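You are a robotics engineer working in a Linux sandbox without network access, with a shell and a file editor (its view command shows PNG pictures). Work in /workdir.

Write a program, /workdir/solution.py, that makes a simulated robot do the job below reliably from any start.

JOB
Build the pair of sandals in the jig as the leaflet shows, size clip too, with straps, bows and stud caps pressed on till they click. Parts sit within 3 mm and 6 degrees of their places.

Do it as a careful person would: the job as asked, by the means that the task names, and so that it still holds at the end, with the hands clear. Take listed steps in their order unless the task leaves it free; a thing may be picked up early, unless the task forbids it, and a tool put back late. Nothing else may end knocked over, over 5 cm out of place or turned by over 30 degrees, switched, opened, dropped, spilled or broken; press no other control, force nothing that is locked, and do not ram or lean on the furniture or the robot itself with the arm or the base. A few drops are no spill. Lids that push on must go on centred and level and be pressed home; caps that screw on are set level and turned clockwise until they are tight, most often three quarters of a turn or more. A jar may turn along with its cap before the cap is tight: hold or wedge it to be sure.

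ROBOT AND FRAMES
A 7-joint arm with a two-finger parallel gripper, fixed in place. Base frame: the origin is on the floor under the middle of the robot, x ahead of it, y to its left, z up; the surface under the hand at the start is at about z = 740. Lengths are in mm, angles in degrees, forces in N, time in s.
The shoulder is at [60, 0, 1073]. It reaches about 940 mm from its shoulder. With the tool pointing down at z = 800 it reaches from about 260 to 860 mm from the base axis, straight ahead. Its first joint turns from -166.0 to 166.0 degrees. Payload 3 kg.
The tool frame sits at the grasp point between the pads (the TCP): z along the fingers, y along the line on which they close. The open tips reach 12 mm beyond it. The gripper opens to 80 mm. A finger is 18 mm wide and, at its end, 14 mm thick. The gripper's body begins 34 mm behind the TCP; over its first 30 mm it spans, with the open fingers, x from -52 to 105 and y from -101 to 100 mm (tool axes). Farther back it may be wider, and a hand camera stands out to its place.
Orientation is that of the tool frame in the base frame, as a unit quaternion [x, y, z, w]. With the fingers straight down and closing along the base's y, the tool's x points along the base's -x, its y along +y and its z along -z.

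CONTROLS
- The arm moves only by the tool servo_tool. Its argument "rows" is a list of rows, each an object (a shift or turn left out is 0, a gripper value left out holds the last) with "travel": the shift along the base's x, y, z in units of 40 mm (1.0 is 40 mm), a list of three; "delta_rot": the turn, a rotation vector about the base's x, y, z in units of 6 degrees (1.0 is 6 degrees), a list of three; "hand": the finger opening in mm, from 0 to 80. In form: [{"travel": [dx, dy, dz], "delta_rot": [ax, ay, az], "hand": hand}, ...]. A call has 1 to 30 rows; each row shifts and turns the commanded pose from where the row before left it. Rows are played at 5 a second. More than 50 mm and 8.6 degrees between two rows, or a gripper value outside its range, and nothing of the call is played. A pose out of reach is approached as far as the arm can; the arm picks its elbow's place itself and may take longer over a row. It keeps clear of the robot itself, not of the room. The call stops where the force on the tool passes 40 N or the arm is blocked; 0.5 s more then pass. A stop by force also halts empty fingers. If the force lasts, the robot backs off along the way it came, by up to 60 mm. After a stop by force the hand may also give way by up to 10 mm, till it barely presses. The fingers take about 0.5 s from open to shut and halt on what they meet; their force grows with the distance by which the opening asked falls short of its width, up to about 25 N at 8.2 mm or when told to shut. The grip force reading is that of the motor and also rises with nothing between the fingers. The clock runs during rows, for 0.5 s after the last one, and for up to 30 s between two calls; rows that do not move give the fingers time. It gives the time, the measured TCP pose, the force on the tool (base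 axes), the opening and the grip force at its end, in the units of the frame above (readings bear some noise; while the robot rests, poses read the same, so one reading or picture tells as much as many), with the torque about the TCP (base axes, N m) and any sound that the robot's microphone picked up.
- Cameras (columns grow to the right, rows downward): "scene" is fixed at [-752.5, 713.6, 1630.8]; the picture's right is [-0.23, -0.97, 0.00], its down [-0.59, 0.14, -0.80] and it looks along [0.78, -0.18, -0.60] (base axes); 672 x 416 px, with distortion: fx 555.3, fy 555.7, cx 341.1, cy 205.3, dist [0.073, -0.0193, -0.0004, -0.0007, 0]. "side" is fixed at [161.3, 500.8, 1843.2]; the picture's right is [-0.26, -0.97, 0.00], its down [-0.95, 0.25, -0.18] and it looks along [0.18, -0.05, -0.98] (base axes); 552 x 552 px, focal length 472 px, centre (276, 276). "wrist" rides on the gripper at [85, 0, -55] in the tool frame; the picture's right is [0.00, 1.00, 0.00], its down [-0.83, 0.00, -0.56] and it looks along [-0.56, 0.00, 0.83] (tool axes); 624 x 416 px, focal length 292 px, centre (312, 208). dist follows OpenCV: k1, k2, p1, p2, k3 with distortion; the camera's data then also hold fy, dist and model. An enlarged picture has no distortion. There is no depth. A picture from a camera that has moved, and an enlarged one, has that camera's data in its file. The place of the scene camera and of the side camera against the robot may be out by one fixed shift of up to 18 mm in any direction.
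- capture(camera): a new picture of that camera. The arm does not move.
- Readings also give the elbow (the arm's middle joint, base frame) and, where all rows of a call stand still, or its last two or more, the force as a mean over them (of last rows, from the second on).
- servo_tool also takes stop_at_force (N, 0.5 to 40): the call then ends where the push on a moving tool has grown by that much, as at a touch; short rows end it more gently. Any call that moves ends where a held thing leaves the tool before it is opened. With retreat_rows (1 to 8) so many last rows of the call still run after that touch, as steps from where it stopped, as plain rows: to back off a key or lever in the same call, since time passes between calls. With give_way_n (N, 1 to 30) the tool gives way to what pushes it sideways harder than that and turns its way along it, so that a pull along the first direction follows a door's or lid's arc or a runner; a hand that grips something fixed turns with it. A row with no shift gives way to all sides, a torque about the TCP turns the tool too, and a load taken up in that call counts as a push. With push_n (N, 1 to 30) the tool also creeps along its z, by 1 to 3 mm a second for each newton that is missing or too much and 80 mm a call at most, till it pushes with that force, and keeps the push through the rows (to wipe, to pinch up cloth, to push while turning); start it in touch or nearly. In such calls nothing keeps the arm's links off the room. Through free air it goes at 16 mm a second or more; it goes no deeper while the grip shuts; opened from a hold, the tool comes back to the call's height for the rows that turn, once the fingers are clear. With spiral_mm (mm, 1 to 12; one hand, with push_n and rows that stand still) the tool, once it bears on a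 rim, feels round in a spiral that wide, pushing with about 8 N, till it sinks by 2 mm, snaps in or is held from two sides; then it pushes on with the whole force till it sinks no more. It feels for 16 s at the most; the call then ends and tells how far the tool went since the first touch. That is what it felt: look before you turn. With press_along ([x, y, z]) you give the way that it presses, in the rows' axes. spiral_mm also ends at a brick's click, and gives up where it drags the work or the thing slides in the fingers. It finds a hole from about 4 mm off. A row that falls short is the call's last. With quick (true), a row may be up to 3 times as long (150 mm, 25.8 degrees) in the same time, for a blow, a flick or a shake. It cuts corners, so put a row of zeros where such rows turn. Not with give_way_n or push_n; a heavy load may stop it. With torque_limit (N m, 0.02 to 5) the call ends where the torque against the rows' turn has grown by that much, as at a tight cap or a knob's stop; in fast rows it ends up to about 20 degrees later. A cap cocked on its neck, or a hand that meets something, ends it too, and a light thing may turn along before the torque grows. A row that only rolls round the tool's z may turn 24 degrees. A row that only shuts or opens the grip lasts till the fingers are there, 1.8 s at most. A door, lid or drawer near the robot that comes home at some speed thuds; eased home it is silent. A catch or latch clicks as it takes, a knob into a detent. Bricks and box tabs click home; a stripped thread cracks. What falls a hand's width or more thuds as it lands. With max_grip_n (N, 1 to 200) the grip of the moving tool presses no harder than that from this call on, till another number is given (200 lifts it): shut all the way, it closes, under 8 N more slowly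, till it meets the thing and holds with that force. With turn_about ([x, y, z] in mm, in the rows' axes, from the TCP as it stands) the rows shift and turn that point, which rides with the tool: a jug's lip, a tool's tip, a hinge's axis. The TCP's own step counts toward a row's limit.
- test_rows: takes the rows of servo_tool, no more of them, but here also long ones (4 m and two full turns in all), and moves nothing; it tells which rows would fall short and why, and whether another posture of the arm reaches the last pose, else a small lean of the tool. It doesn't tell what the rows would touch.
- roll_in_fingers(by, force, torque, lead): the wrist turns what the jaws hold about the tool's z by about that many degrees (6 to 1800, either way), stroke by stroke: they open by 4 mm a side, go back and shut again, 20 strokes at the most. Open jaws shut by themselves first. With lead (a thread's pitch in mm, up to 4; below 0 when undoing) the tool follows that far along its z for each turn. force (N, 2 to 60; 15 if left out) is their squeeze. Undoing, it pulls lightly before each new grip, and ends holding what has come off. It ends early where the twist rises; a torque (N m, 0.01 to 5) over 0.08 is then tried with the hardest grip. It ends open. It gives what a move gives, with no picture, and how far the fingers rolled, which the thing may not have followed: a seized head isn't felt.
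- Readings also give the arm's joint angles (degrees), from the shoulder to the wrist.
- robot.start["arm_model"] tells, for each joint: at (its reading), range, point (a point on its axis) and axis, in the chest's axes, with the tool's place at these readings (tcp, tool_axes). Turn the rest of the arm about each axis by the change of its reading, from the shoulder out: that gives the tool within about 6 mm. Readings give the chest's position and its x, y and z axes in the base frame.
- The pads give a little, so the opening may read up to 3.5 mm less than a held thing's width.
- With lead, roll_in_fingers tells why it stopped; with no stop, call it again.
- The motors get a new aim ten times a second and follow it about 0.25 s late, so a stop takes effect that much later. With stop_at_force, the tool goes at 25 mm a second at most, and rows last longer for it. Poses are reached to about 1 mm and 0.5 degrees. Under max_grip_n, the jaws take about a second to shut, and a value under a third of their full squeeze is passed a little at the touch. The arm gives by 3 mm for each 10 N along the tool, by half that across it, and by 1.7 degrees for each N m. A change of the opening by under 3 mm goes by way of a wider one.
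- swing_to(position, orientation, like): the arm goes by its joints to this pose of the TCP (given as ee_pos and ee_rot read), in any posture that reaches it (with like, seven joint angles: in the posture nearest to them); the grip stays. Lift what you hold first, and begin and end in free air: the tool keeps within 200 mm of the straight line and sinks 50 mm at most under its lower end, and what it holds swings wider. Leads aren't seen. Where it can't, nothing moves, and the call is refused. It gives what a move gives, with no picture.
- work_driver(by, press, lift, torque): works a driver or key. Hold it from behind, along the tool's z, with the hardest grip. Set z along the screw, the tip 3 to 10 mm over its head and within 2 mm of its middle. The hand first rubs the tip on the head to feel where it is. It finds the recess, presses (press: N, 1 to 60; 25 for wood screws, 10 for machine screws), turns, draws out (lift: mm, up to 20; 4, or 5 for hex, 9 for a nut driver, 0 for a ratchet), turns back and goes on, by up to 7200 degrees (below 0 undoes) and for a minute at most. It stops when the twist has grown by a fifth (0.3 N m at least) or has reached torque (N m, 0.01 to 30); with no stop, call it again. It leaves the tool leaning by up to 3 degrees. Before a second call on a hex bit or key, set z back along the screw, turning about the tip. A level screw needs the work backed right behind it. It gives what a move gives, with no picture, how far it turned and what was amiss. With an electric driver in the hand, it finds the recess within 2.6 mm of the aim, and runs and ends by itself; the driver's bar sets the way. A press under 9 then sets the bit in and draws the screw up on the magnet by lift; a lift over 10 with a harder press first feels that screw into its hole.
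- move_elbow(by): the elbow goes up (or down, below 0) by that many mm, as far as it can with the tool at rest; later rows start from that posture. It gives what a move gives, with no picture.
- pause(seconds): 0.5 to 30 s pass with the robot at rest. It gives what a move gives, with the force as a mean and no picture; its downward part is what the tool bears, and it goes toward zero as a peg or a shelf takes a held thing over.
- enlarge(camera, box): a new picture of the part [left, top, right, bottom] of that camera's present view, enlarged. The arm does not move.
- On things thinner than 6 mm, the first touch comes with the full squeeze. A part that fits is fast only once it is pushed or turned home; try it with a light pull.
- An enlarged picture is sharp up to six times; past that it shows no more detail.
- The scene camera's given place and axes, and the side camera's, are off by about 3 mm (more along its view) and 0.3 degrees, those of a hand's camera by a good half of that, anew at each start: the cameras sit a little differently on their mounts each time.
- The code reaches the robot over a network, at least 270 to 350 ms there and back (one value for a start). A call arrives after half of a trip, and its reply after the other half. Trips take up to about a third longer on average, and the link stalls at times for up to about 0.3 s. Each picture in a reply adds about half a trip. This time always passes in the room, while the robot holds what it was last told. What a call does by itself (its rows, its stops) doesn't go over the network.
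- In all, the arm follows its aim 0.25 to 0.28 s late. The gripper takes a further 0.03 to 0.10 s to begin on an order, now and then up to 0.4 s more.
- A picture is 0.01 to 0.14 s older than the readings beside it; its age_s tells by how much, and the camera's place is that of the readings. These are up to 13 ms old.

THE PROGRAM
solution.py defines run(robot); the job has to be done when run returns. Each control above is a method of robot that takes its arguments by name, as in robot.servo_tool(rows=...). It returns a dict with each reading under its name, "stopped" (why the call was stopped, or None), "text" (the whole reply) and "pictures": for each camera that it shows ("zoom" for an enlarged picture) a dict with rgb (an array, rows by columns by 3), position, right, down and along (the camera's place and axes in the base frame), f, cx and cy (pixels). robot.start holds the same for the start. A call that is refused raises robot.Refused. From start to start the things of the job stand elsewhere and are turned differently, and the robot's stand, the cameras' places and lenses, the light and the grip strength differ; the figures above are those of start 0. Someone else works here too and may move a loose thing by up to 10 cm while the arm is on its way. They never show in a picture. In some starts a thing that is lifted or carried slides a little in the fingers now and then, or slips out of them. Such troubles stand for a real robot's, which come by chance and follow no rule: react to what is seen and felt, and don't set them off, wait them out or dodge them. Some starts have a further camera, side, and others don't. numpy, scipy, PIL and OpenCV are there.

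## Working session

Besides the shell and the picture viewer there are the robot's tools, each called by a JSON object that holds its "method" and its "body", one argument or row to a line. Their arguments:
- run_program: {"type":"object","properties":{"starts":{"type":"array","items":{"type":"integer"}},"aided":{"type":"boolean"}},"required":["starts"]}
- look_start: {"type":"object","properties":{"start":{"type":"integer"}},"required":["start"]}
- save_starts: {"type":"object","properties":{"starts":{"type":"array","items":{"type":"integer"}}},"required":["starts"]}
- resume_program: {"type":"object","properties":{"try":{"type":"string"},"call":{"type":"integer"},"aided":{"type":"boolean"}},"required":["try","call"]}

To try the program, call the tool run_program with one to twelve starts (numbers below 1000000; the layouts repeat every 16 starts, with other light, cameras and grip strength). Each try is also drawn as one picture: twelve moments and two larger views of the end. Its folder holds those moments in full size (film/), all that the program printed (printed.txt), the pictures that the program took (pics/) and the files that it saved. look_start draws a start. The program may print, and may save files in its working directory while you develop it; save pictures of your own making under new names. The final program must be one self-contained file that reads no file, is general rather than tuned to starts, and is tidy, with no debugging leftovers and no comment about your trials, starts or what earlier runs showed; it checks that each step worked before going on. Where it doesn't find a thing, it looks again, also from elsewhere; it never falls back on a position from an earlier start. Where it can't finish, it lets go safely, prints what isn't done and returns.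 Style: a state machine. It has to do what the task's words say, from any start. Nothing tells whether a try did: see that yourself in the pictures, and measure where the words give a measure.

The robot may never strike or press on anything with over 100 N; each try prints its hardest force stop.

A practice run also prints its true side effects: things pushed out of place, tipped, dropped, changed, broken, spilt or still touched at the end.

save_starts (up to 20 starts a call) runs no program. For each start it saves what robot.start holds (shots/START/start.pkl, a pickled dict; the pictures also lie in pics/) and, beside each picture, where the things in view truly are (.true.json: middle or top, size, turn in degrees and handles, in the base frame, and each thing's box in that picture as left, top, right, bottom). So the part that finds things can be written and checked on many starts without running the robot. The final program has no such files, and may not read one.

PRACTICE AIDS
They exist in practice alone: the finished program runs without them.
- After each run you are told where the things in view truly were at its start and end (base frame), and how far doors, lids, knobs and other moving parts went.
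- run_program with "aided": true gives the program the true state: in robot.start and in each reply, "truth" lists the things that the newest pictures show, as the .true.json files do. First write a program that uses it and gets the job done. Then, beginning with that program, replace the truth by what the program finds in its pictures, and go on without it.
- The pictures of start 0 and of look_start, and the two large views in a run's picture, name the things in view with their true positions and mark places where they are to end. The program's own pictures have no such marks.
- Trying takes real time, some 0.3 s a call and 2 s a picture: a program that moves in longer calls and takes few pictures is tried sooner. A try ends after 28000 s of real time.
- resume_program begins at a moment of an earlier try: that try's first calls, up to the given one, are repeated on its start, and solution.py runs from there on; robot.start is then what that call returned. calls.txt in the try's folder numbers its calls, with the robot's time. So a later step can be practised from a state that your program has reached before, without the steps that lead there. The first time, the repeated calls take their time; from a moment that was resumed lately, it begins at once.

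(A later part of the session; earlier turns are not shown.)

```bash
cd /workdir && cat src/d_hand.py; cat src/z_debug.py; cat dev/drop.py; cat build.py
```

```text
# ---------------------------------------------------------------- the hand

class Trouble(Exception):
    """A move did not go as it should."""


class Blocked(Trouble):
    """The hand, or what it holds, came down on something."""


class Hand:
    """Moves the tool and takes pictures; poses are kept in the frame of the hand camera's readings."""

    STILL = {'travel': [0, 0, 0]}
    GIVE = np.array([.15, .15, .4])  # mm for each newton

    def __init__(self, robot):
        self.robot, self.eye, self.arm = robot, Eye(), Arm(robot.start)
        self.offset, self.twist, self.pictures = np.zeros(3), np.zeros(3), 0
        self.held_width, self.snaps, self.pops, self.popped_at = None, 0, 0, np.zeros(3)
        self.note(robot.start)
        self.lens = self.register(robot.start['pictures']['wrist'])

    def note(self, reading):
        self.reading, self.opening = reading, reading['grip_width']
        self.measured = pose(reading['ee_pos'], Rotation.from_quat(reading['ee_rot']).as_matrix())
        self.frame = pose(self.offset) @ about(self.measured[:3, 3], turn(*self.twist)) @ self.measured

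    def listen(self, reply):
        """Counts the parts that are heard to click home and to come loose."""
        sounds = str(reply.get('heard'))
        self.snaps += sounds.count('snap')
        self.pops += sounds.count('pop')
        if 'pop' in sounds:
            self.popped_at = self.frame[:3, 3]
        return reply

    def register(self, picture):
        view = View(picture, self.eye, self.opening)
        self.pictures += 1
        gain = max(1 / self.pictures, .12)
        self.offset += gain * (view.tool[:3, 3] - self.measured[:3, 3] - self.offset)
        self.twist += gain * (turn_between(self.measured, view.tool) - self.twist)
        self.frame = view.tool
        return view

    def look(self, point=None, radius=None):
        """A picture; of just the surroundings of a point, if one is given."""
        size = self.lens.size
        middle, half = size / 2, size / 2
        if point is not None:
            local = apply(inv(self.frame @ CAMERA @ self.eye.mount), point)
            depth = max(local[2], 20)
            half = half * np.clip(self.lens.focal * radius * norm(local) / depth ** 2 / half[1], 1 / 6, 1)
            middle = np.clip(local[:2] / depth * self.lens.focal + self.lens.middle, half, size - half)
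        frame = np.round(np.r_[middle - half, middle + half]).astype(int).tolist()
        return self.register(self.listen(self.robot.enlarge(camera='wrist', box=frame))['pictures']['zoom'])

    def play(self, rows, **options):
        self.note(self.listen(self.robot.servo_tool(rows=rows, **options)))
        if self.held_width and self.opening < .5 * self.held_width:
            self.held_width = None
            raise Trouble('the part slipped from the fingers')
        return self.reading['stopped']

    def rows(self, frames):
        """Rows from the present pose through the frames, in whole millimetres as the arm takes them."""
        frames = np.array([self.frame, *frames])
        steps = np.diff(np.round(frames[:, :3, 3] - frames[0, :3, 3]), axis=0)
        return [{'travel': (step / 40).tolist(), 'delta_rot': (angle / 6).tolist()}
                for step, angle in zip(steps, turn_between(frames[:-1], frames[1:]))]

    def follow(self, corners, step=38., guard=None):
        """Goes straight from pose to pose. With a guard, tells whether that much force ended the move."""
        frames = [self.frame]
        for corner in corners:
            start = frames[-1]
            travel, angle = corner[:3, 3] - start[:3, 3], turn_between(start, corner)
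            count = int(np.ceil(max(norm(travel) / step, norm(angle) / 7.5, 1)))
            share = np.arange(1, count + 1)[:, None] / count
            frames += list(pose(share * travel) @ about(start[:3, 3], turn(*(share * angle).T)) @ start)
        frames = frames[1:] + frames[-1:]
        for first in range(0, len(frames), 30):
            if not self.near(frames[first], 46, 8.5):
                raise Trouble('the arm fell short')
            if self.play(self.rows(frames[first:first + 30]), **({'stop_at_force': guard} if guard else {})):
                if guard:
                    return True
                self.play([self.STILL] * 2)
                raise Trouble('the arm was stopped')
        return False

    def near(self, goal, distance, angle):
        return (abs(goal[:3, 3] - self.frame[:3, 3]).max() < distance
                and abs(turn_between(self.frame, goal)).max() < angle)

    def settle(self, goal):
        """Comes as near to a pose close by as the arm's steps allow."""
        for attempt in range(3):
            if self.near(goal, .55 + .12 * attempt, .3 + .08 * attempt):
                break
            self.follow([goal], 10)
        if not self.near(goal, 2, 1.5):
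            raise Trouble('the arm fell short')

    def travel(self, goal, terrain, load=None):
        """Goes up, over everything and down to the goal."""
        path = self.arm.sweep(self.frame, goal)
        floor = path[:, 2, 3] + terrain.lift_to_pass(path, load)
        line = np.linspace(max(path[0, 2, 3], floor[0]), max(path[-1, 2, 3], floor[-1]), len(path))
        heights = np.maximum(line, ndimage.maximum_filter1d(floor, 3))
        path[:, 2, 3] = np.minimum(np.maximum.accumulate(heights), np.maximum.accumulate(heights[::-1])[::-1])
        rise = [path[0]] * 2 if path[0, 2, 3] > self.frame[2, 3] + 1 else []
        self.follow([*rise, *path[1:]])
        if not self.near(path[-1], 12, 6):
            raise Trouble('the arm fell short')
        self.raise_elbow()
        if path[-1, 2, 3] > goal[2, 3] + 1 and self.follow([goal], 5, guard=6):
            raise Blocked('something is in the way')

    def raise_elbow(self):
        """Brings the elbow back up if it has wandered to one side."""
        sideways = unit(np.cross(UP, self.arm.posture(self.frame).wrist[:3, 3] - self.arm.shoulder))
        if abs(sideways @ (self.reading['elbow'] - self.arm.shoulder)) > 90:
            self.note(self.listen(self.robot.move_elbow(by=100)))

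    def close_in(self, goal):
        """Creeps to a pose close by, and tells whether it got there before meeting anything."""
        for _ in range(3):
            if self.follow([goal], 1, guard=5) or self.near(goal, 1.3, 1):
                break
        return self.near(goal, 2.2, 1.5)

    def can_reach(self, goal):
        """Asks the robot whether it gets to the goal by way of a pose above it."""
        path = self.arm.sweep(shift(z=max(goal[2, 3] + 70 - self.frame[2, 3], 0)) @ self.frame, shift(z=70) @ goal)
        path = path[np.unique(np.linspace(0, len(path) - 1, 12).astype(int))]
        try:
            return 'would fall short' not in self.robot.test_rows(rows=self.rows([*path, goal]))
        except self.robot.Refused:
            return False

    def spread(self, opening):
        self.held_width = None
        if abs(opening - self.opening) > 3:
            self.play([{'hand': float(opening)}, self.STILL])

    def pinch(self, width):
        """Shuts the fingers and tells whether something of that width is between them."""
        self.play([{'hand': 0}, self.STILL, self.STILL])
        self.held_width = width if -4 < self.opening - width < 2.5 else None
        return bool(self.held_width)

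    def at_height(self, z):
        return shift(z=z - self.frame[2, 3]) @ self.frame

    def push(self, force, circling=False):
        """Pushes down evenly, if need be circling till the part sinks, then takes the push off."""
        options = {'spiral_mm': 3, 'stop_at_force': 20} if circling else {}
        self.play([self.STILL] * (3 if circling else 6), push_n=force, press_along=[0, 0, -1], **options)
        felt = np.array(self.reading['wrist_force'])
        if norm(felt) > 3:
            self.play([{'travel': (felt * self.GIVE / 40).tolist()}, self.STILL])

    def drag(self, way, force):
        """Bears down on something and draws it along."""
        strokes = self.rows(pose(np.linspace(0, way, 4)) @ self.frame)
        self.play([self.STILL] * 2 + strokes + [self.STILL] * 2, push_n=force, press_along=[0, 0, -1])

    def rise(self, height, step=12., guard=None):
        return self.follow([pose(way_out(self.frame) * height) @ self.frame], step, guard)

    def aiming(self, camera, bearing, pitch):
        """Tool poses that put the camera at a place; a pitch of 34 degrees has it look straight down."""
        tools = turn(z=bearing) @ DOWN @ turn(y=pitch)
        return pose(camera - apply(tools, CAMERA[:3, 3])) @ tools

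    def within_reach(self, tool):
        """The pose, drawn toward easy reach as far as is needed."""
        offset = (tool[:3, 3] - self.arm.shoulder) * (1, 1, 0)
        tools = pose(np.outer(np.linspace(0, 1, 30), 500 * unit(offset) - offset)) @ tool
        return tools[np.argmax(self.arm.strain(tools) < 4)]

    def viewpoints(self, point, radius, count, terrain, variant=0):
        """Tool poses that show a point well, from directions as different as can be."""
        distance = 165 + .8 * radius + 15 * (variant % 3)
        around, slant, pitch, spin = grid(np.arange(0, 360, 30) + 11 * variant, (12, 24, 36, 46), (-12, 0, 15, 30),
                                          (-70, -35, 0, 35, 70))
        bearing = self.arm.bearing(point)
        sights = (turn(z=bearing + around) @ turn(y=slant))[:, :3, 2]
        tools = self.aiming(point + distance * sights, bearing + spin, pitch)
        x, y, z = apply(inv(tools @ CAMERA), point).T
        margin = radius / distance
        costs = self.arm.strain(tools) + ((slant - 34) / 10) ** 2 + abs(spin) / 50 + pitch ** 2 / 900
        good = np.isfinite(costs) & (abs(x / z) < 1 - margin) & (y / z > margin - .68) & (y / z < .25 - .7 * margin)
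        good[good] = terrain.lift_to_pass(tools[good]) < 0
        tools, sights = tools[good], sights[good]
        costs = costs[good] + 6 * terrain.hides(point, point + distance * sights)
        chosen = []
        for _ in range(min(count, len(tools))):
            last = chosen[-1] if chosen else self.frame
            best = np.argmin(costs + norm(turn_between(tools, last), axis=1) / 60)
            chosen.append(tools[best])
            costs = costs + 14 * np.exp(-(norm(sights - sights[best], axis=1) / .7) ** 2)
        return chosen



# ======== debug wrapper (development only)
import pickle as _pk, time as _tm, traceback as _tb, os as _os
np.set_printoptions(suppress=True,precision=2,linewidth=200)
def _f(v,n=1): return ','.join('%g'%(round(float(x),n)+0.) for x in np.ravel(v))
def _ypr(T):
    import warnings
    with warnings.catch_warnings():
        warnings.simplefilter('ignore'); return Rotation.from_matrix(T[:3,:3]).as_euler('ZXY',degrees=True)
def _p(T): return f'{_f(T[:3,3])}/{_f(_ypr(T))}'
def _d(T): return f'{_f(T[:3,3])}/{_f(turn_between(np.eye(4),T))}'
def _nm(sh): return sh.name[:4]+{-1:'L',1:'R',None:''}[sh.side]
_SH=[JIG]+[s for f in FAMILIES for s in f]
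class _P(_pk.Pickler):
    def persistent_id(s,o):
        if isinstance(o,Shape): return ('shape',_SH.index(o))
        if isinstance(o,Bench): return ('bench',0)
        if isinstance(o,(Terrain,Planner)) or type(o).__name__=='Proxy': return ('none',0)
        if isinstance(o,np.ndarray) and o.size>5000: return ('none',0)
        if isinstance(o,type) and globals().get(o.__name__) is o and o.__module__==Shape.__module__: return ('class',o.__name__)
def _freeze(b):
    import io; f=io.BytesIO(); r=b.hand.reading; b.hand.reading=None
    try: _P(f).dump(b)
    finally: b.hand.reading=r
    return f.getvalue()
def _thaw(E,k):
    import io
    e=E[k]; bench=None
    if e['jig'] is not None:
        bench=Bench(e['jig']); B=[x for x in E[:k] if x['kind']=='bench']
        if B: bench.__dict__.update({a:(v.astype(np.float32) if getattr(v,'dtype',0)==np.float16 else v) for a,v in B[-1].items() if a not in('kind','call')})
    class U(_pk.Unpickler):
        def persistent_load(s,p): return _SH[p[1]] if p[0]=='shape' else bench if p[0]=='bench' else globals()[p[1]] if p[0]=='class' else None
    return U(io.BytesIO(e['frozen'])).load()
def _load(d):
    E=[]; f=open(d+'/log.pkl','rb')
    while 1:
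        try: E.append(_pk.load(f))
        except Exception: return E
RESUME=EXPERIMENT=None
def run(robot):
    global RESUME,EXPERIMENT
    cv2.setNumThreads(1)
    out=open('out.txt','w'); log=open('log.pkl','wb'); t0=_tm.time(); G=globals(); N=dict(call=0,view=0,truth=robot.start.get('truth'))
    def say(*a): print(*a,file=out); out.flush()
    G['say']=say
    def dump(kind,**k): _pk.dump(dict(kind=kind,call=N['call'],**k),log); log.flush()
    class Proxy:
        start=robot.start; Refused=robot.Refused
        def __getattr__(s,n):
            def f(**k):
                r=getattr(robot,n)(**k); N['call']+=1
                if r.get('truth') and n=='enlarge': N['truth']=r['truth']
                if n!='servo_tool' and r.get('heard'): say('    !! heard in',n,r['heard'])
                if n=='servo_tool':
                    known={'stops so far','stopped','text','clock','ee_pos','ee_rot','wrist_force','mean force','ft_torque','grip_width','grasp_force','joint angles','elbow',"joints allow a turn about the tool's z of",'chest position','chest axes','truth','pictures'}
                    ex={a[:28]:str(b)[:110] for a,b in r.items() if a not in known and 'changed by as much' not in str(b) and b!='snap'}
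                    if ex or norm(r['wrist_force'])>14: say('    c%d'%N['call'],'spiral '+' '.join(v[:38] for v in ex.values()) if 'spiral_mm' in k else ex,'F',_f(r['wrist_force']),'w',r['grip_width'])
                    dump('move',rows=k,read={a:b for a,b in r.items() if a not in('pictures','truth','text')})
                if n=='move_elbow': say('    elbow',N['call'],_f(N['q'],0),'->',_f(r['joint angles'],0),_f(r['elbow'],0),r['stopped'])
                if 'joint angles' in r: N['q']=r['joint angles']+r['elbow']
                if n=='test_rows' and 'would fall short' in r: say('    test_rows',r['would fall short'].split('(',1)[-1][:90])
                return r
            return f
    def wrap_(cls,name,after=None,before=None):
        f=getattr(cls,name)
        def g(s,*a,**k):
            x=before(s,*a,**k) if before else None
            r=f(s,*a,**k)
            if after: after(s,r,x,*a,**k)
            return r
        setattr(cls,name,g)
    def tr(b,shape,T):
        if not N['truth']: return ''
        c=shape.middle(T)-b.hand.offset; t=min(N['truth'],key=lambda t:norm(t['centre']-c)+1000*(shape.name not in t['name'])); d=t['centre']-c
        return f"TRUTH d={_f(d)} yaw {t['yaw']} tilt {t['tilt']}" if (norm(d)>2.2 or abs(t['tilt']-norm(tipping(UP,T[:3,2])))>4) and not(shape is CAP and norm(d)>40) else ''
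    for st in State:
        if st is State.DONE: continue
        def before(s,st=st):
            if st is not State.CHOOSE: say(f"[c{N['call']} v{N['view']}] {st.name}",*([s.step and describe(s.step),'|',s.part and s.part.shape.name,'try',s.tries,f'{_tm.time()-t0:.0f}s'] if st is State.LOCATE else []))
            dump('state',name=st.name,frozen=_freeze(s),jig=s.bench and s.bench.jig,mount=s.hand.eye.mount,colour=s.hand.eye.table_colour,view=N['view'],offset=s.hand.offset); R.clear(); N.pop('m',0)
        def after(s,r,x,st=st):
            if st is State.CALIBRATE: say('  jig',_p(s.bench.jig),'mount',_p(s.hand.eye.mount),s.hand.eye.table_colour)
            if st is State.SURVEY:
                say('  '+' '.join(f'{_nm(p.shape)}({_f(apply(s.bench.to_jig,p.middle),0)})'+(f't{norm(tipping(UP,p.frame[:3,2])):.0f}' if p.frame[2,2]<.98 else '') for p in s.loose),'NO LEAFLET'*(s.bench.leaflet is None))
                dump('bench',**{a:(v.astype(np.float16) if getattr(v,'dtype',0)==np.float32 else v) for a,v in s.bench.__dict__.items() if a not in 'xy'})
            if st is State.LOCATE: say('  ->',_nm(s.part.shape),_p(s.bench.to_jig@s.part.frame),N.pop('m',''),tr(s,s.part.shape,s.part.frame))
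        wrap_(Builder,st.name.lower(),after,before)
    def seen(s,v,x,pic):
        dump('view',n=N['view'],pic={k:(cv2.imencode('.png',a)[1] if k=='rgb' else a) for k,a in pic.items()},opening=s.opening,truth=N['truth']); N['view']+=1
    wrap_(Hand,'register',seen)
    wrap_(Search,'match',lambda s,r,x,sh,*a:N.__setitem__('m',(N.get('m','') if len(s.views)<6 else '')+(f' {_nm(sh)}:{r.score:.2f}' if len(s.views)<6 else '')))
    def chosen(s,r,x,*a):
        g=r[0]; say('  grip',g and (f'cost {g.cost:.0f} spin {g.hold.spin} pad {_f(apply(inv(g.grasp),g.hold.point)[::2],0)} lean {norm(tipping(-UP,g.tool[:3,2])):.0f} strain {s.arm.strain(g.tool):.0f}'),'' if r[1] else 'VIA','%.0fs'%(_tm.time()-x))
    wrap_(Planner,'choose',chosen,lambda *a:_tm.time())
    _ref=G['refine']; R=[]
    def refine_(*a,**k):
        m=_ref(*a,**k); R.append(m); del R[:-30]; return m
    G['refine']=refine_
    def inh(s,r,x,*a):
        sh=s.part.shape; d,t=sh.middle(s.in_hand)-sh.middle(x),turn_between(x,s.in_hand); q=tr(s,sh,s.hand.frame@s.in_hand); best=max([m.score for m in R]+[0])
        if q or best<.4 or norm(d)>1.2 or norm(t)>2.5: say(f"  v{N['view']-1} in hand {R[0].score:.2f}/{best:.2f} moved {_f(d)}/{_f(t)} w",s.hand.opening,q)
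        dump('inhand',view=N['view']-1,before=x,after=s.in_hand,shape=_SH.index(sh),score=best)
    wrap_(Builder,'measure_in_hand',inh,lambda s,*a:(R.clear(),s.in_hand)[1])
    def off(s): T=s.hand.frame@s.in_hand; return _d(inv(s.part.shape.twin_nearest(s.seat(s.step),T))@T)
    G['off']=off
    def pressed(s,r,x,*a): say(f'  press {r}',f'{s.hand.snaps}-{s.hand.pops}','aim',x,'end',off(s))
    wrap_(Builder,'press_in',pressed,lambda s,*a:off(s)); wrap_(Builder,'set_on',pressed,lambda s,*a:off(s))
    def verified(s,r,x):
        o=[]
        for m in R:
            st=min((t for t in STEPS if t.shape is m.shape),key=lambda t:norm(s.seat(t)[:3,3]-m.frame[:3,3])); ref=s.bench.jig@POCKET[st.side]@shift(z=dict(o=0,m=7,f=19)[m.shape.name[0]]) if m.shape.side else s.seat(st); o.append(f'{_nm(m.shape)} {m.score:.2f} {_d(inv(ref)@m.frame)}')
        say('  seen',' | '.join(o[:1]+o[1:][-1:]))
    wrap_(Builder,'verify',verified)
    wrap_(Builder,'press_on',lambda s,r,x,p:say('  press_on',_nm(p.shape),_f(apply(inv(p.frame),s.hand.frame[:3,3])-(0,0,42)),f'{s.hand.snaps}-{s.hand.pops}'))
    def report_(*w):
        say('!!',*w)
        if 'Not done' in w[0] or 'built' in w[0]: print(*w)
    G['report']=report_
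    #EXTRA
    try:
        if RESUME:
            E=_load('/workdir/runs/'+RESUME[0]); k=[k for k,e in enumerate(E) if e['kind']=='state' and e['call']==RESUME[1]][RESUME[2] if len(RESUME)>2 else -1]
            dump('start',start=E[0]['start']); N['call']=RESUME[1]
            for x in [x for x in E[:k] if x['kind']=='bench'][-1:]: dump(**{a:v for a,v in x.items() if a!='call'})
            v=next(e for e in E if e['kind']=='view'); Proxy.start={**E[0]['start'],'pictures':{'wrist':{**v['pic'],'rgb':cv2.imdecode(v['pic']['rgb'],1)}}}
            b=Builder(Proxy()); old=_thaw(E,k); fresh=b.hand; fresh.__dict__.update({a:v for a,v in old.hand.__dict__.items() if a not in('robot','arm')})
            b.__dict__.update({a:v for a,v in old.__dict__.items() if a not in('robot','hand')}); T=fresh.frame; fresh.note(robot.start); fresh.frame=T
            EXPERIMENT(b,robot) if EXPERIMENT else b.run(State[E[k]['name']])
        else:
            dump('start',start={k:v for k,v in robot.start.items() if k!='pictures'})
            Builder(Proxy()).run(State.FIND_JIG)
    except Exception: say(_tb.format_exc()); print(_tb.format_exc()[-600:])
    say('end %.0fs calls %d'%(_tm.time()-t0,N['call']))
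_rng=np.random.default_rng(int(abs(robot.start['ee_pos'][0])*10+abs(robot.start['ee_pos'][1])*1000+robot.start['pictures']['wrist']['rgb'].sum()%1000))
_todo={int(k) for k in _rng.choice(DROP_STEPS,DROP_N,replace=False)}; say('DROPS',sorted(_todo))
_armed=[False]; _play=Hand.play; _carry=Builder.carry_to
def carry_to(s,tool):
    k=STEPS.index(s.step) if 0 else [i for i,t in enumerate(STEPS) if t is s.step][0]
    _armed[0]=k in _todo and s.part.shape is s.step.shape and k+1
    try: return _carry(s,tool)
    finally: _armed[0]=False
def play(s,rows,**o):
    if _armed[0] and len(rows)>3 and not o:
        _todo.discard(_armed[0]-1); _armed[0]=False; k=int(_rng.integers(0,len(rows)))
        rows=[dict(r) for r in (rows+[s.STILL]*3)[:k+2]]; rows[k]['hand']=float(s.opening+9); say('!! DROP at row',k)
        w,s.held_width=s.held_width,None; _play(s,rows); s.held_width=w
        return _play(s,[{'hand':0},s.STILL,s.STILL])
    return _play(s,rows,**o)
Hand.play=play; Builder.carry_to=carry_to
import glob,sys,textwrap,os
core=''.join(open(f).read() for f in sorted(glob.glob('/workdir/src/[a-y]_*.py'))).rstrip()+'\n'
dbg=open('/workdir/src/z_debug.py').read()
open('/workdir/dev/core.py','w').write(core+dbg+'\n__all__=[k for k in globals() if not k.startswith("__")]\n')
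if 'final' in sys.argv: open('/workdir/solution.py','w').write(core)
elif 'debug' in sys.argv:
    ex='\n'.join(open(a).read() if os.path.exists(a) else a for a in sys.argv[2:])
    open('/workdir/solution.py','w').write(core+dbg.replace('    #EXTRA',textwrap.indent(ex,'    ')))
```

```bash
cd /workdir && sed -n 1,290p src/e_machine.py
```

```text
# ---------------------------------------------------------------- the state machine

class State(Enum):
    FIND_JIG = auto()
    CALIBRATE = auto()
    SURVEY = auto()
    CHOOSE = auto()
    LOCATE = auto()
    PICK = auto()
    LAY_DOWN = auto()
    CARRY = auto()
    INSERT = auto()
    VERIFY = auto()
    PRESS_HOME = auto()
    RECENTRE = auto()
    RECOVER = auto()
    PARK = auto()
    DONE = auto()


def describe(step):
    return f"{'left' if step.side == LEFT else 'right'} {step.shape.name}"


def report(*words):
    print(*words)


class Builder:
    """One method for each state; each does its work and gives the next state."""

    TABLE = 740.
    GOOD_FIT = .45
    TRIES_PER_STEP = 18
    CALIBRATION_VIEWS = ((0, 30, 0, 400), (-70, 5, 24, 300), (-60, 34, -22, 260), (0, 0, -26, 280), (0, 5, 26, 280),
                         (0, 30, 0, 240), (75, 34, 22, 260), (80, 5, -24, 300), (150, 30, 0, 330))
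    NUDGES = ((0, 0), (0, 0), (0, 1.3), (0, -1.3), (1.3, 0), (-1.3, 0), (0, 0))

    def __init__(self, robot):
        self.robot, self.hand = robot, Hand(robot)
        self.bench = None
        self.loose, self.built, self.misses, self.unchecked = [], {}, [], []
        self.part = self.sighted = self.hold = self.pinched = self.in_hand = None
        self.to_seat = False
        self.tries = self.surveys = self.troubles = self.most_built = self.unheard = 0

    def run(self, state):
        while state is not State.DONE:
            try:
                state = getattr(self, state.name.lower())()
            except (Trouble, self.robot.Refused) as trouble:
                report(f'{state.name.lower()}: {trouble}')
                self.troubles += 1
                state = State.DONE if state is State.PARK else State.RECOVER if self.troubles < 40 else State.PARK
        left = [describe(step) for step in STEPS if (step.shape, step.side) not in self.built]
        if self.unheard + self.clicks_owed > 0:
            left.append('a part that came loose and did not click again')
        report('Not done: ' + ', '.join(left) if left else 'Both sandals are built.')

    # ------------------------------------------------------------ what is known

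    @property
    def step(self):
        return next((step for step in STEPS if (step.shape, step.side) not in self.built), None)

    @property
    def clicking(self):
        """The steps done so far whose parts click home."""
        return [step for step in STEPS if step.clicks and (step.shape, step.side) in self.built]

    @property
    def clicks_owed(self):
        """How many of the parts that stand in their places are, by ear, not fast."""
        return len(self.clicking) - self.hand.snaps + self.hand.pops - self.unheard

    def seat(self, step):
        """Where a step's part belongs, by the last sight of the part that takes it."""
        if step.host is JIG:
            return self.bench.jig @ step.seat
        if (step.host, step.side) in self.built:
            return self.built[step.host, step.side].frame @ step.seat
        return self.seat(next(s for s in STEPS if s.shape is step.host and s.side == step.side)) @ step.seat

    def is_seated(self, step, frame):
        """Whether a step's part, lying so, is in its place. A stack of soles has some play in its pocket."""
        seat = self.seat(step)
        distance, angle = step.shape.apart(frame, seat)
        if not step.shape.side:
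            return distance < 3 and angle < 8 if step.clicks else distance < 2 and angle < 5
        ends = apply(inv(seat) @ frame, [(0, -PIN_Y, 0), (0, PIN_Y, 0)])
        level = ends[:, 2].max() < 2 and np.ptp(ends[:, 2]) < 1.1
        return level and norm(ends.mean(0)[:2]) < (2.2 if step.host is JIG else 4.5) and angle < 4

    def terrain(self, without=None):
        parts = [part for part in [*self.loose, *self.built.values()] if part is not without]
        return Terrain(self.bench, self.hand.arm, parts)

    def planner(self):
        shape = self.part.shape
        step = min((step for step in STEPS if step.shape is shape), key=lambda step: (shape, step.side) in self.built)
        return Planner(self.terrain(self.part), shape, self.seat(step), self.hand.can_reach)

    def lookalikes(self, part):
        """The solids of other things that a part's outline could be mixed up with."""
        return solids_of(other for other in self.built.values()
                         if other is not part and other.shape.colour == part.shape.colour)

    def views_of(self, point, radius, count, part=None):
        hand, terrain, views = self.hand, self.terrain(), []
        for tool in hand.viewpoints(point, radius, count, self.terrain(part), self.tries - 1):
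            hand.travel(tool, terrain)
            hand.spread(80)
            views.append(hand.look(point, radius))
        return views

    # ------------------------------------------------------------ getting to know the bench

    def find_jig(self):
        hand = self.hand
        first = hand.arm.bearing(hand.frame[:3, 3])
        hand.spread(80)
        hand.rise(max(self.TABLE + 380 - hand.frame[2, 3], 1), 38)
        views = []
        for bearing in first + np.array([0, 35, -35, 70, -70, 105, -105]):
            camera = hand.arm.shoulder * (1, 1, 0) + apply(turn(z=bearing), (450, 0, self.TABLE + 500))
            hand.follow(hand.arm.sweep(hand.frame, hand.aiming(camera, bearing, 18))[1:])
            views.append(hand.look())
            pixels = np.vstack([view.rgb[view.layer('open') > 0][::7] for view in views])
            bright = cv2.threshold(pixels[:, 0].copy(), 0, 1, cv2.THRESH_OTSU)[0]
            hand.eye.table_colour = np.median(pixels[pixels[:, 0] > bright], axis=0)
            match = find_jig(views[-1], self.TABLE)
            if match and match.score > .6 and sample(views[-1].layer('open'), views[-1].project(match.frame[:3, 3])):
                self.bench = Bench(match.frame)
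                return State.CALIBRATE
        self.tries += 1
        return State.FIND_JIG if self.tries < 2 else State.PARK

    def calibrate(self):
        hand, jig, terrain, views = self.hand, self.bench.jig, self.terrain(), []
        middle = apply(jig, (0, 0, JIG_TOP))
        bearing = hand.arm.bearing(middle)
        for spin, pitch, aside, distance in self.CALIBRATION_VIEWS:
            sight = apply(turn(z=bearing + spin) @ DOWN @ turn(y=pitch + 10 - 34) @ turn(x=aside), UP)
            hand.travel(hand.within_reach(hand.aiming(middle - distance * sight, bearing + spin, pitch)), terrain)
            views.append(hand.look(middle, 150 if views else 400))
        strips = apply(jig, np.column_stack(grid(range(-90, 91, 4), [*range(-200, -120, 4), *range(120, 160, 4)], 0)))
        pixels = views[0].project(strips)
        pixels = pixels[sample(views[0].layer('open'), pixels, False) > 0]
        hand.eye.table_colour = np.median(sample(views[0].rgb, pixels), axis=0)
        jig = calibrate(hand.eye, jig, views)
        if refine(JIG, jig, views, LEVEL, 1).score < .6:
            hand.eye.mount, self.bench = np.eye(4), None
            raise Trouble('the jig does not fit its pictures')
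        self.bench = Bench(jig)
        return State.SURVEY

    def survey(self):
        """Looks over the whole bench, from other places each time, and lists the loose parts."""
        hand, bench, terrain, views = self.hand, self.bench, self.terrain(), []
        dx, dy, height = [(0, 0, 330), (40, -35, 350), (-45, 25, 310)][self.surveys % 3]
        stations = [(-330, -170, 20), (-110, -200, 20), (110, -150, 20), (330, -200, 20),
                    (420, 100, 15), (280, 20, 10), (110, -20, 10), (-90, 40, 10), (-250, 110, 15), (-380, -10, 10)]
        for x, y, pitch in stations:
            tool = hand.aiming(np.array([x + dx, y + dy, height]), 90, pitch)
            hand.travel(hand.within_reach(bench.jig @ tool), terrain)
            hand.spread(80)
            views.append(hand.look())
        self.surveys += 1
        self.tries += 1
        bench.chart_table(views)
        before, self.loose = self.loose, []
        for family in FAMILIES:
            wanted = sum(step.shape in family and (step.shape, step.side) not in self.built for step in STEPS)
            if not wanted:
                continue
            search = Search(views, bench, self.lookalikes(Part(family[0], None)))
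            matches = search.find(family, 3)
            parts = [Part(match.shape, match.frame) for match in sorted(matches, key=self.doubt)]
            for part in list(filter(bench.bears, parts))[:wanted]:
                same = [old for old in before if old.shape in family and norm(old.middle - part.middle) < 5]
                part.hemmed_in = part.shape.small and bench.near_jig(part)
                self.loose.append(same[0] if same and same[0].sure else part)
        bench.chart_fixtures(views, [*self.loose, *self.built.values()])
        return State.CHOOSE

    def doubt(self, match):
        """A match counts for less far from the jig, and where a close look has found nothing."""
        middle = match.shape.middle(match.frame)
        remoteness = max(norm(middle - self.bench.jig[:3, 3]) - 430, 0) / 600
        return remoteness + .2 * sum(norm(middle - miss) < 20 for miss in self.misses) - match.score

    # ------------------------------------------------------------ picking

    def choose(self):
        """Takes the next step's part, after any that is in the way or that the sandals would shut in."""
        step, sighted, self.sighted = self.step, self.sighted, None
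        if self.unchecked:
            return State.VERIFY
        if self.clicks_owed > 0:
            return State.PRESS_HOME
        if step is None or self.tries > self.TRIES_PER_STEP:
            return State.PARK
        kin = [part for part in self.loose
               if part.shape is step.shape or part.shape in family_of(step.shape) and not part.sure]
        if not kin:
            return State.SURVEY
        wanted = min(kin, key=lambda part: (part.failures + 1.5 * (part.shape is not step.shape), part is not sighted,
                                            norm(part.middle - self.seat(step)[:3, 3])))
        if wanted is sighted and self.is_seated(step, wanted.frame) and wanted.failures < 2:
            self.loose.remove(wanted)
            self.count_in(wanted, clicked=False)
            return State.VERIFY
        in_way = [part for part in self.loose if part is not wanted and part.failures < 2
                  and (self.bench.on_jig(part) or wanted.failures > 1 and self.crowds(part, wanted)
                       or part.hemmed_in and step.shape is TOE_STRAP)]
        self.to_seat = not in_way
        self.part = in_way[0] if in_way else wanted
        return State.PICK if self.part is sighted else State.LOCATE

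    @staticmethod
    def crowds(part, other):
        return not part.shape.side and norm(part.middle - other.middle) < part.shape.radius + other.shape.radius + 25

    def locate(self):
        """Looks at the chosen part closely, to learn what it is and just how it lies."""
        part = self.part
        self.tries += 1
        views = self.views_of(part.middle, part.shape.radius + 14, 3, part)
        search = Search(views, self.bench, self.lookalikes(part))
        match = max((search.match(shape, part.middle, 36 if shape.small else 4) for shape in family_of(part.shape)),
                    key=lambda match: match.score)
        if match.score < self.GOOD_FIT:
            report(f'The {part.shape.name} is not where it was seen.')
            part.sure = False
            self.misses.append(part.middle)
            return State.SURVEY
        self.sighted = part if norm(match.shape.middle(match.frame) - part.middle) < 10 else None
        part.shape, part.frame, part.sure = match.shape, match.frame, True
        if part.hemmed_in:
            finished = Terrain(self.bench, self.hand.arm, [Part(step.shape, self.seat(step)) for step in STEPS])
            part.hemmed_in = len(Planner(finished, part.shape, None, None).any_grips(part.frame)) < 4
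        return State.CHOOSE

    def pick(self):
        hand, part, shape = self.hand, self.part, self.part.shape
        grip, self.to_seat = self.planner().choose(shape.levelled(part.frame), self.to_seat)
        part.failures += 1
        if grip is None:
            report(f'There is no way to grip the {shape.name} as it lies.')
            return State.CHOOSE
        self.hold, way = grip.hold, way_out(grip.tool)
        tips = apply(grip.tool, Terrain.fingers(grip.hold.opening))[:, 2].min()
        above = pose(way * (apply(part.frame, shape.corners)[:, 2].max() + 8 - tips) / way[2])
        hand.spread(grip.hold.opening)
        hand.travel(above @ grip.tool, self.terrain())
        hand.settle(above @ grip.tool)
        view = hand.look(part.middle, shape.radius + 10)
        if refine(shape, part.frame, [view], [.3] * 6, 1, [view.clear_of(self.lookalikes(part))]).score < .25:
            report(f'The {shape.name} has moved.')
            return State.CHOOSE
        if hand.follow([pose(way * 3) @ grip.tool], 4, guard=6) or not hand.close_in(grip.tool):
            raise Trouble('the fingers met something')
        if not hand.pinch(grip.hold.width):
            hand.spread(grip.hold.opening)
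            raise Trouble('the fingers did not get the part')
        self.pinched = self.in_hand = self.centred(inv(hand.frame) @ grip.tool @ inv(grip.grasp))
        self.loose.remove(part)
        if hand.rise(16, 3, guard=14):
            hand.spread(grip.hold.opening)
            raise Trouble('the part does not come free')
        return State.CARRY if self.to_seat else State.LAY_DOWN

    def centred(self, in_hand):
        """A part's pose in the tool frame once the pads have squared and centred it."""
        axis = (in_hand @ turn(z=self.hold.spin))[:3, 1]
        point = apply(in_hand, self.hold.point)
        return shift(y=-point[1]) @ about(point, turn(*tipping(axis, np.array([0, np.sign(axis[1]), 0])))) @ in_hand

    def measure_in_hand(self):
        """Looks how the part sits between the fingers; it may have slid or swung since the last look."""
        hand, shape = self.hand, self.part.shape
        view = hand.look(shape.middle(hand.frame @ self.in_hand), shape.radius + 8)
        clear = [view.clear_of(self.lookalikes(self.part), fingers=not shape.small)]

        def fit(in_hand, spread, reach):
            return refine(shape, view.tool @ in_hand, [view], spread, reach, clear, view.tool[:3, :3])

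        point = apply(self.in_hand, self.hold.point)
        sight = unit((point - CAMERA[:3, 3]) * (1, 0, 1))
```

```bash
cd /workdir && sed -n 290,520p src/e_machine.py; cat dev/u.py; cat dev/ed.py
```

```text
        sight = unit((point - CAMERA[:3, 3]) * (1, 0, 1))
        ways = [np.cross(sight, (0, 1, 0))] + [sight] * (not shape.small)
        shifted = [self.in_hand] + [pose(length * way) @ self.in_hand for way in ways for length in (-4, 4)]
        swung = [about(point, turn(y=angle)) @ self.in_hand for angle in (-30, -12, 0, 12, 30)]
        best = fit(self.pinched, (.1, .4, .1, .3, .25, .7), 1.5)
        slide = .2 if shape.small else 2
        for starts, swing, margin in ((shifted, .25, .08), (swung, 6, .25 if shape is CAP else .1)):
            spread = (slide, .4, slide, .4, swing, .8)
            slid = max((fit(start, spread, 4) for start in starts), key=lambda match: match.score)
            if slid.score > best.score + margin:
                best = slid
        if best.score > .3:
            self.in_hand = inv(view.tool) @ best.frame

    def carry_to(self, tool):
        self.hand.travel(tool, self.terrain(), apply(self.in_hand, self.part.shape.skin))

    def lay_down(self):
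        """Lays the held part on a free piece of table, to be gripped anew."""
        hand, part = self.hand, self.part
        self.measure_in_hand()
        tool = self.planner().lay_down([Grip(0, self.hold, hand.frame, inv(self.in_hand))])[2]
        if tool is None:
            tool = part.frame @ inv(self.in_hand)
        frame = tool @ self.in_hand
        try:
            self.carry_to(shift(z=14) @ tool)
            self.measure_in_hand()
            tool = frame @ inv(self.in_hand)
            hand.follow([shift(z=10) @ tool], 5, guard=6)
            hand.follow([shift(z=-1) @ tool], 1, guard=3)
        except Blocked:
            hand.follow([shift(z=-15) @ hand.frame], 1, guard=3)
        part.frame = hand.frame @ self.in_hand
        self.loose.append(part)
        self.let_go()
        part.failures = 0
        return State.CHOOSE

    def let_go(self):
        self.hand.spread(self.hold.opening)
        self.hand.rise(30)

    # ------------------------------------------------------------ seating

    def carry(self):
        """Brings the part over its seat, if the grip still allows it to be seated."""
        self.measure_in_hand()
        tool = self.planner().seated_tool(inv(self.in_hand), self.hold, 1.5)
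        if tool is None:
            return State.LAY_DOWN
        self.carry_to(shift(z=self.step.depth + 12) @ tool)
        return State.INSERT

    def insert(self):
        """Lines the part up by sight and puts it in; where it won't go, lifts it and lines it up again."""
        hand, step, planner, snaps = self.hand, self.step, self.planner(), self.hand.snaps
        seat, self.unchecked = self.seat(step), [step.side]
        for attempt, nudge in enumerate(self.NUDGES, 1):
            self.measure_in_hand()
            tool = step.shape.twin_nearest(seat @ shift(*nudge), hand.frame @ self.in_hand) @ inv(self.in_hand)
            if np.isinf(planner.pressing_costs(tool[None], self.hold, 2.5)[0]):
                break
            hand.settle(shift(z=step.depth + 4) @ tool)
            home = tool[2, 3]
            if self.set_on(home, attempt == len(self.NUDGES)) if step.shape.small else self.press_in(home):
                if step.shape is CLIP:
                    hand.settle(pose(seat[:3, 0] * self.astray(step)) @ hand.frame)
                self.part.frame = hand.frame @ self.in_hand
                self.count_in(self.part, hand.snaps > snaps)
                self.let_go()
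                return State.VERIFY
            hand.follow([hand.at_height(home + step.depth + 8)], 3, guard=14)
        return State.LAY_DOWN

    def astray(self, step):
        """How far the held part has yet to go across the sandal to be in the middle of its seat."""
        return -(inv(self.seat(step)) @ self.hand.frame @ self.in_hand)[0, 3]

    def press_in(self, home):
        """Pushes a sole or strap down and, where it rides up, feels round; tells whether it went home."""
        hand, step, snaps = self.hand, self.step, self.hand.snaps
        touch, force = (3, 8) if step.clicks else (6, 10)

        def is_home():
            return hand.snaps > snaps if step.clicks else hand.frame[2, 3] < home + .45 * min(step.depth, 4)

        hand.follow([hand.at_height(home - 4)], 1, guard=touch)
        if not is_home() and hand.frame[2, 3] > home + 1.3:
            hand.push(force - 2, circling=True)
        if not is_home() and hand.frame[2, 3] < home + .7 * step.depth:
            hand.push(force)
        return is_home()

    def set_on(self, home, circling):
        """Lowers a small part over its stud or band and tells whether it went on.

        It is not pressed while it is held, for the hand would then wrench the strap under it.
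        """
        hand = self.hand

        def is_on():
            return hand.frame[2, 3] < home + 2.5

        for guard in (2.4, 4):
            if not is_on():
                hand.follow([hand.at_height(home + 1.2)], 1, guard=guard)
        if circling and not is_on():
            hand.push(4, circling=True)
        return is_on()

    def count_in(self, part, clicked):
        """Takes the present step for done, till a look at the sandal says otherwise."""
        step = self.step
        self.built[step.shape, step.side], part.clicked = part, clicked
        self.unchecked = [step.side, -step.side] if step is STEPS[-1] else [step.side]

    def verify(self):
        """Looks at a sandal: are its parts in their places, and just where do they stand now?"""
        side = self.unchecked.pop(0)
        views = self.views_of(apply(self.bench.jig @ POCKET[side], (0, -3, 28)), 84, 2)
        steps = [step for step in STEPS if step.side == side and (step.shape, side) in self.built]
        soles = [step for step in steps if step.shape.side]
        for step in steps[max(len(soles) - 1, 0):]:
            shape, part, seat = step.shape, self.built[step.shape, side], self.seat(step)
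            in_front = solids_of(other for other in self.built.values() if other is not part and not other.shape.side
                                 and (not shape.small or other.shape.colour == shape.colour))
            spread = (1, 1, .5, .3, .3, 1) if shape.side else (.3, .3, .2, 1, 1, 2)
            match = refine(shape, seat, views, spread, 4 if shape.side else 2, [view.clear_of(in_front) for view in views])
            seated = match.score > .35 and self.is_seated(step, match.frame)
            part.frame = match.frame if seated else seat
            if seated and shape.side:
                self.square_up(soles, match.frame)
            if not (seated or part.clicked and match.score > .15 or any(other.host is shape for other in steps)):
                report(f'The {describe(step)} is not in its place.')
                self.loose.append(self.built.pop((shape, side)))
        if len(self.built) > self.most_built:
            self.most_built, self.tries = len(self.built), 0
        return State.CHOOSE

    def square_up(self, soles, top):
        """Notes a stack of soles as lying level in its pocket, right under the pose of the top one."""
        local = self.bench.to_jig @ top
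        frame = self.bench.jig @ shift(*local[:2, 3]) @ turn(z=np.degrees(np.arctan2(local[1, 0], local[0, 0])))
        for step in soles:
            frame = frame @ shift(z=step.seat[2, 3])
            self.built[step.shape, step.side].frame = frame

    def press_home(self):
        """Presses on one part after another with the fingertips, till all that were loose have clicked."""
        def unlikeliness(key):
            part = self.built[key]
            return part.clicked, norm((part.middle - self.hand.popped_at)[:2]) + 45 * part.shape.small

        keys = sorted(((step.shape, step.side) for step in self.clicking), key=unlikeliness)
        unclicked = [key for key in keys if not self.built[key].clicked]
        for shape, side in 2 * (unclicked if len(unclicked) >= self.clicks_owed else keys):
            if self.clicks_owed > 0:
                pops, self.unchecked = self.hand.pops, list({side, *self.unchecked})
                self.press_on(self.built[shape, side])
                if pops < self.hand.pops < 20:
                    return State.RECENTRE
        for key in unclicked:
            if self.clicks_owed > 0 and not self.built[key].clicked:
                report(f'The {key[0].name} does not click.')
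                self.built[key].failures = 2
                self.loose.append(self.built.pop(key))
        self.unheard += max(self.clicks_owed, 0)
        return State.VERIFY

    def press_on(self, part):
        hand, snaps = self.hand, self.hand.snaps
        top = part.frame @ shift(z=part.shape.corners[:, 2].max())
        if self.touch(top, part.shape.shoulders) and hand.snaps == snaps:
            hand.push(6)
        part.clicked |= hand.snaps > snaps
        hand.rise(30)

    def touch(self, spot, opening):
        """Brings the fingertips down on both sides of a spot, and tells whether they met anything there."""
        hand = self.hand
        tools = spot @ shift(z=18) @ turn(z=np.array([-90, 90])) @ DOWN
        tool = tools[hand.arm.strain(tools).argmin()]
        hand.spread(opening)
        hand.travel(tool, self.terrain())
        hand.settle(tool)
        return hand.follow([shift(z=-20) @ hand.frame], 1, guard=2.4)

    def recentre(self):
        """Slides a sandal toward the middle of its pocket, for straps are jarred loose while it bears on the wall."""
        hand = self.hand
        side = RIGHT if apply(self.bench.to_jig, hand.popped_at)[0] > 0 else LEFT
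        toe_end = shift(0, PIN_Y + 2, 5)
        spot = self.built[FOOTBED[side], side].frame @ toe_end
        inward = (self.bench.jig @ POCKET[side] @ toe_end - spot)[:3, 3] * (1, 1, 0)
        if self.touch(spot, 12):
            hand.drag(3 * unit(inward), 4)
        hand.rise(60)
        return State.VERIFY

    # ------------------------------------------------------------ ending

    def recover(self):
        """After trouble: frees the hand and looks at everything afresh."""
        hand = self.hand
        hand.rise(40, 6, guard=20)
        if hand.held_width:
            return State.LAY_DOWN
        return State.FIND_JIG if self.bench is None else State.SURVEY if self.surveys else State.CALIBRATE

    def park(self):
        hand = self.hand
        if hand.held_width:
            hand.follow([shift(z=self.bench.table - hand.frame[2, 3]) @ hand.frame], 2, guard=3)
            self.let_go()
        if self.bench:
            clear = self.bench.jig @ hand.aiming(np.array([0, -230, 330]), 90, 0)
            hand.travel(hand.within_reach(clear), self.terrain())
        return State.DONE


def run(robot):
    Builder(robot).run(State.FIND_JIG)
import sys,pickle,time
sys.path.insert(0,'/workdir/dev')
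from core import *
from mont import mont
np.set_printoptions(suppress=True,precision=2,linewidth=170)
def ypr(T): return Rotation.from_matrix(T[:3,:3]).as_euler('ZXY',degrees=True)
def draw(view,items,reach=1.5,g=.75,clear=None):
    im=(255*(view.rgb[...,::-1]/255)**g).astype(np.uint8)
    for shape,T in items:
        e=trace(shape,T,view,view.layer('open') if clear is None else clear,reach)
        uv=np.round(view.project(e.points)).astype(int).clip(0,view.size-1);gr=view.grain(shape.middle(T))
        ok=e.found&(abs(e.offsets*gr)<2*(.12+.3*gr))
        im[uv[ok,1],uv[ok,0]]=(0,255,0);im[uv[~ok,1],uv[~ok,0]]=(0,0,255)
        if gr<.5: im[uv[ok,1],uv[ok,0]-1]=(0,255,0);im[uv[~ok,1],uv[~ok,0]-1]=(0,0,255)
    return im
import glob,warnings
warnings.simplefilter('ignore')
SH={(s.name,s.side):s for f in FAMILIES for s in f}
class Log:
    def __init__(s,d):
        s.d=glob.glob(f'/workdir/runs/{d}')[0];s.E=[];f=open(s.d+'/log.pkl','rb')
        while 1:
            try: s.E.append(pickle.load(f))
            except Exception: break
        s.states=[e for e in s.E if e['kind']=='state'];s.eye=Eye();s.eye.mount=s.states[-1]['mount'];s.eye.table_colour=s.states[-1]['colour']
        s.raw=[e for e in s.E if e['kind']=='view'];s.start=s.E[0]['start'];s.arm=Arm(s.start);s.jig=s.states[-1]['jig']
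    def view(s,n):
        e=s.raw[n];return View({**e['pic'],'rgb':cv2.imdecode(e['pic']['rgb'],1)},s.eye,e['opening'])
    def state(s,call,name=None): return [e for e in s.states if e['call']<=call and name in(None,e['name'])][-1]
    def builder(s,call,name=None):
        e=s.state(call,name)
        if 'frozen' in e:
            b=_thaw(s.E,[k for k,x in enumerate(s.E) if x is e][0]);b.e=e;b.hand.can_reach=lambda T:True;return b
        b=Builder.__new__(Builder);b.bench=Bench(e['jig']);B=[x for x in s.E if x['kind']=='bench' and x['call']<=call]
        if B: b.bench.fixed=B[-1]['fixed'].astype(np.float32);b.bench.usable=B[-1]['usable']
        b.loose=[Part(SH[n,sd],T,su) for n,sd,T,su in e['parts'][0]];b.built={(SH[n,sd],k):Part(SH[n,sd],T) for n,sd,T,k in e['parts'][1]}
        if e['part']:
            b.part=next((p for p in [*b.loose,*b.built.values()] if np.allclose(p.frame,e['part'][2])),Part(SH[e['part'][:2]],e['part'][2]))
        b.in_hand=e['in_hand'];b.hold=e['hold'] and Hold(*e['hold']);b.e=e;return b

def hmap(T,box=None,pts=()):
    im=cv2.applyColorMap(np.clip(T.exact*2.2,0,255).astype(np.uint8),cv2.COLORMAP_JET);im[T.bench.usable==0]//=2
    for p in pts: cv2.circle(im,tuple(T.bench.cells(p).astype(int).tolist()),8,(255,255,255))
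    return im[::-1].copy()
__all__=[k for k in globals() if not k.startswith("__")]
def sub(f,a,b):
    import glob
    f=glob.glob('/workdir/src/'+f+'_*.py')[0]
    s=open(f).read();assert s.count(a)==1,(f,a,s.count(a));open(f,'w').write(s.replace(a,b))
def between(f,a,b,new):
    import glob
    f=glob.glob('/workdir/src/'+f+'_*.py')[0]
    s=open(f).read();assert s.count(a)==1,(f,a,s.count(a));i=s.index(a);j=s.index(b,i+len(a)) if b else len(s);open(f,'w').write(s[:i]+new+s[j:])
```

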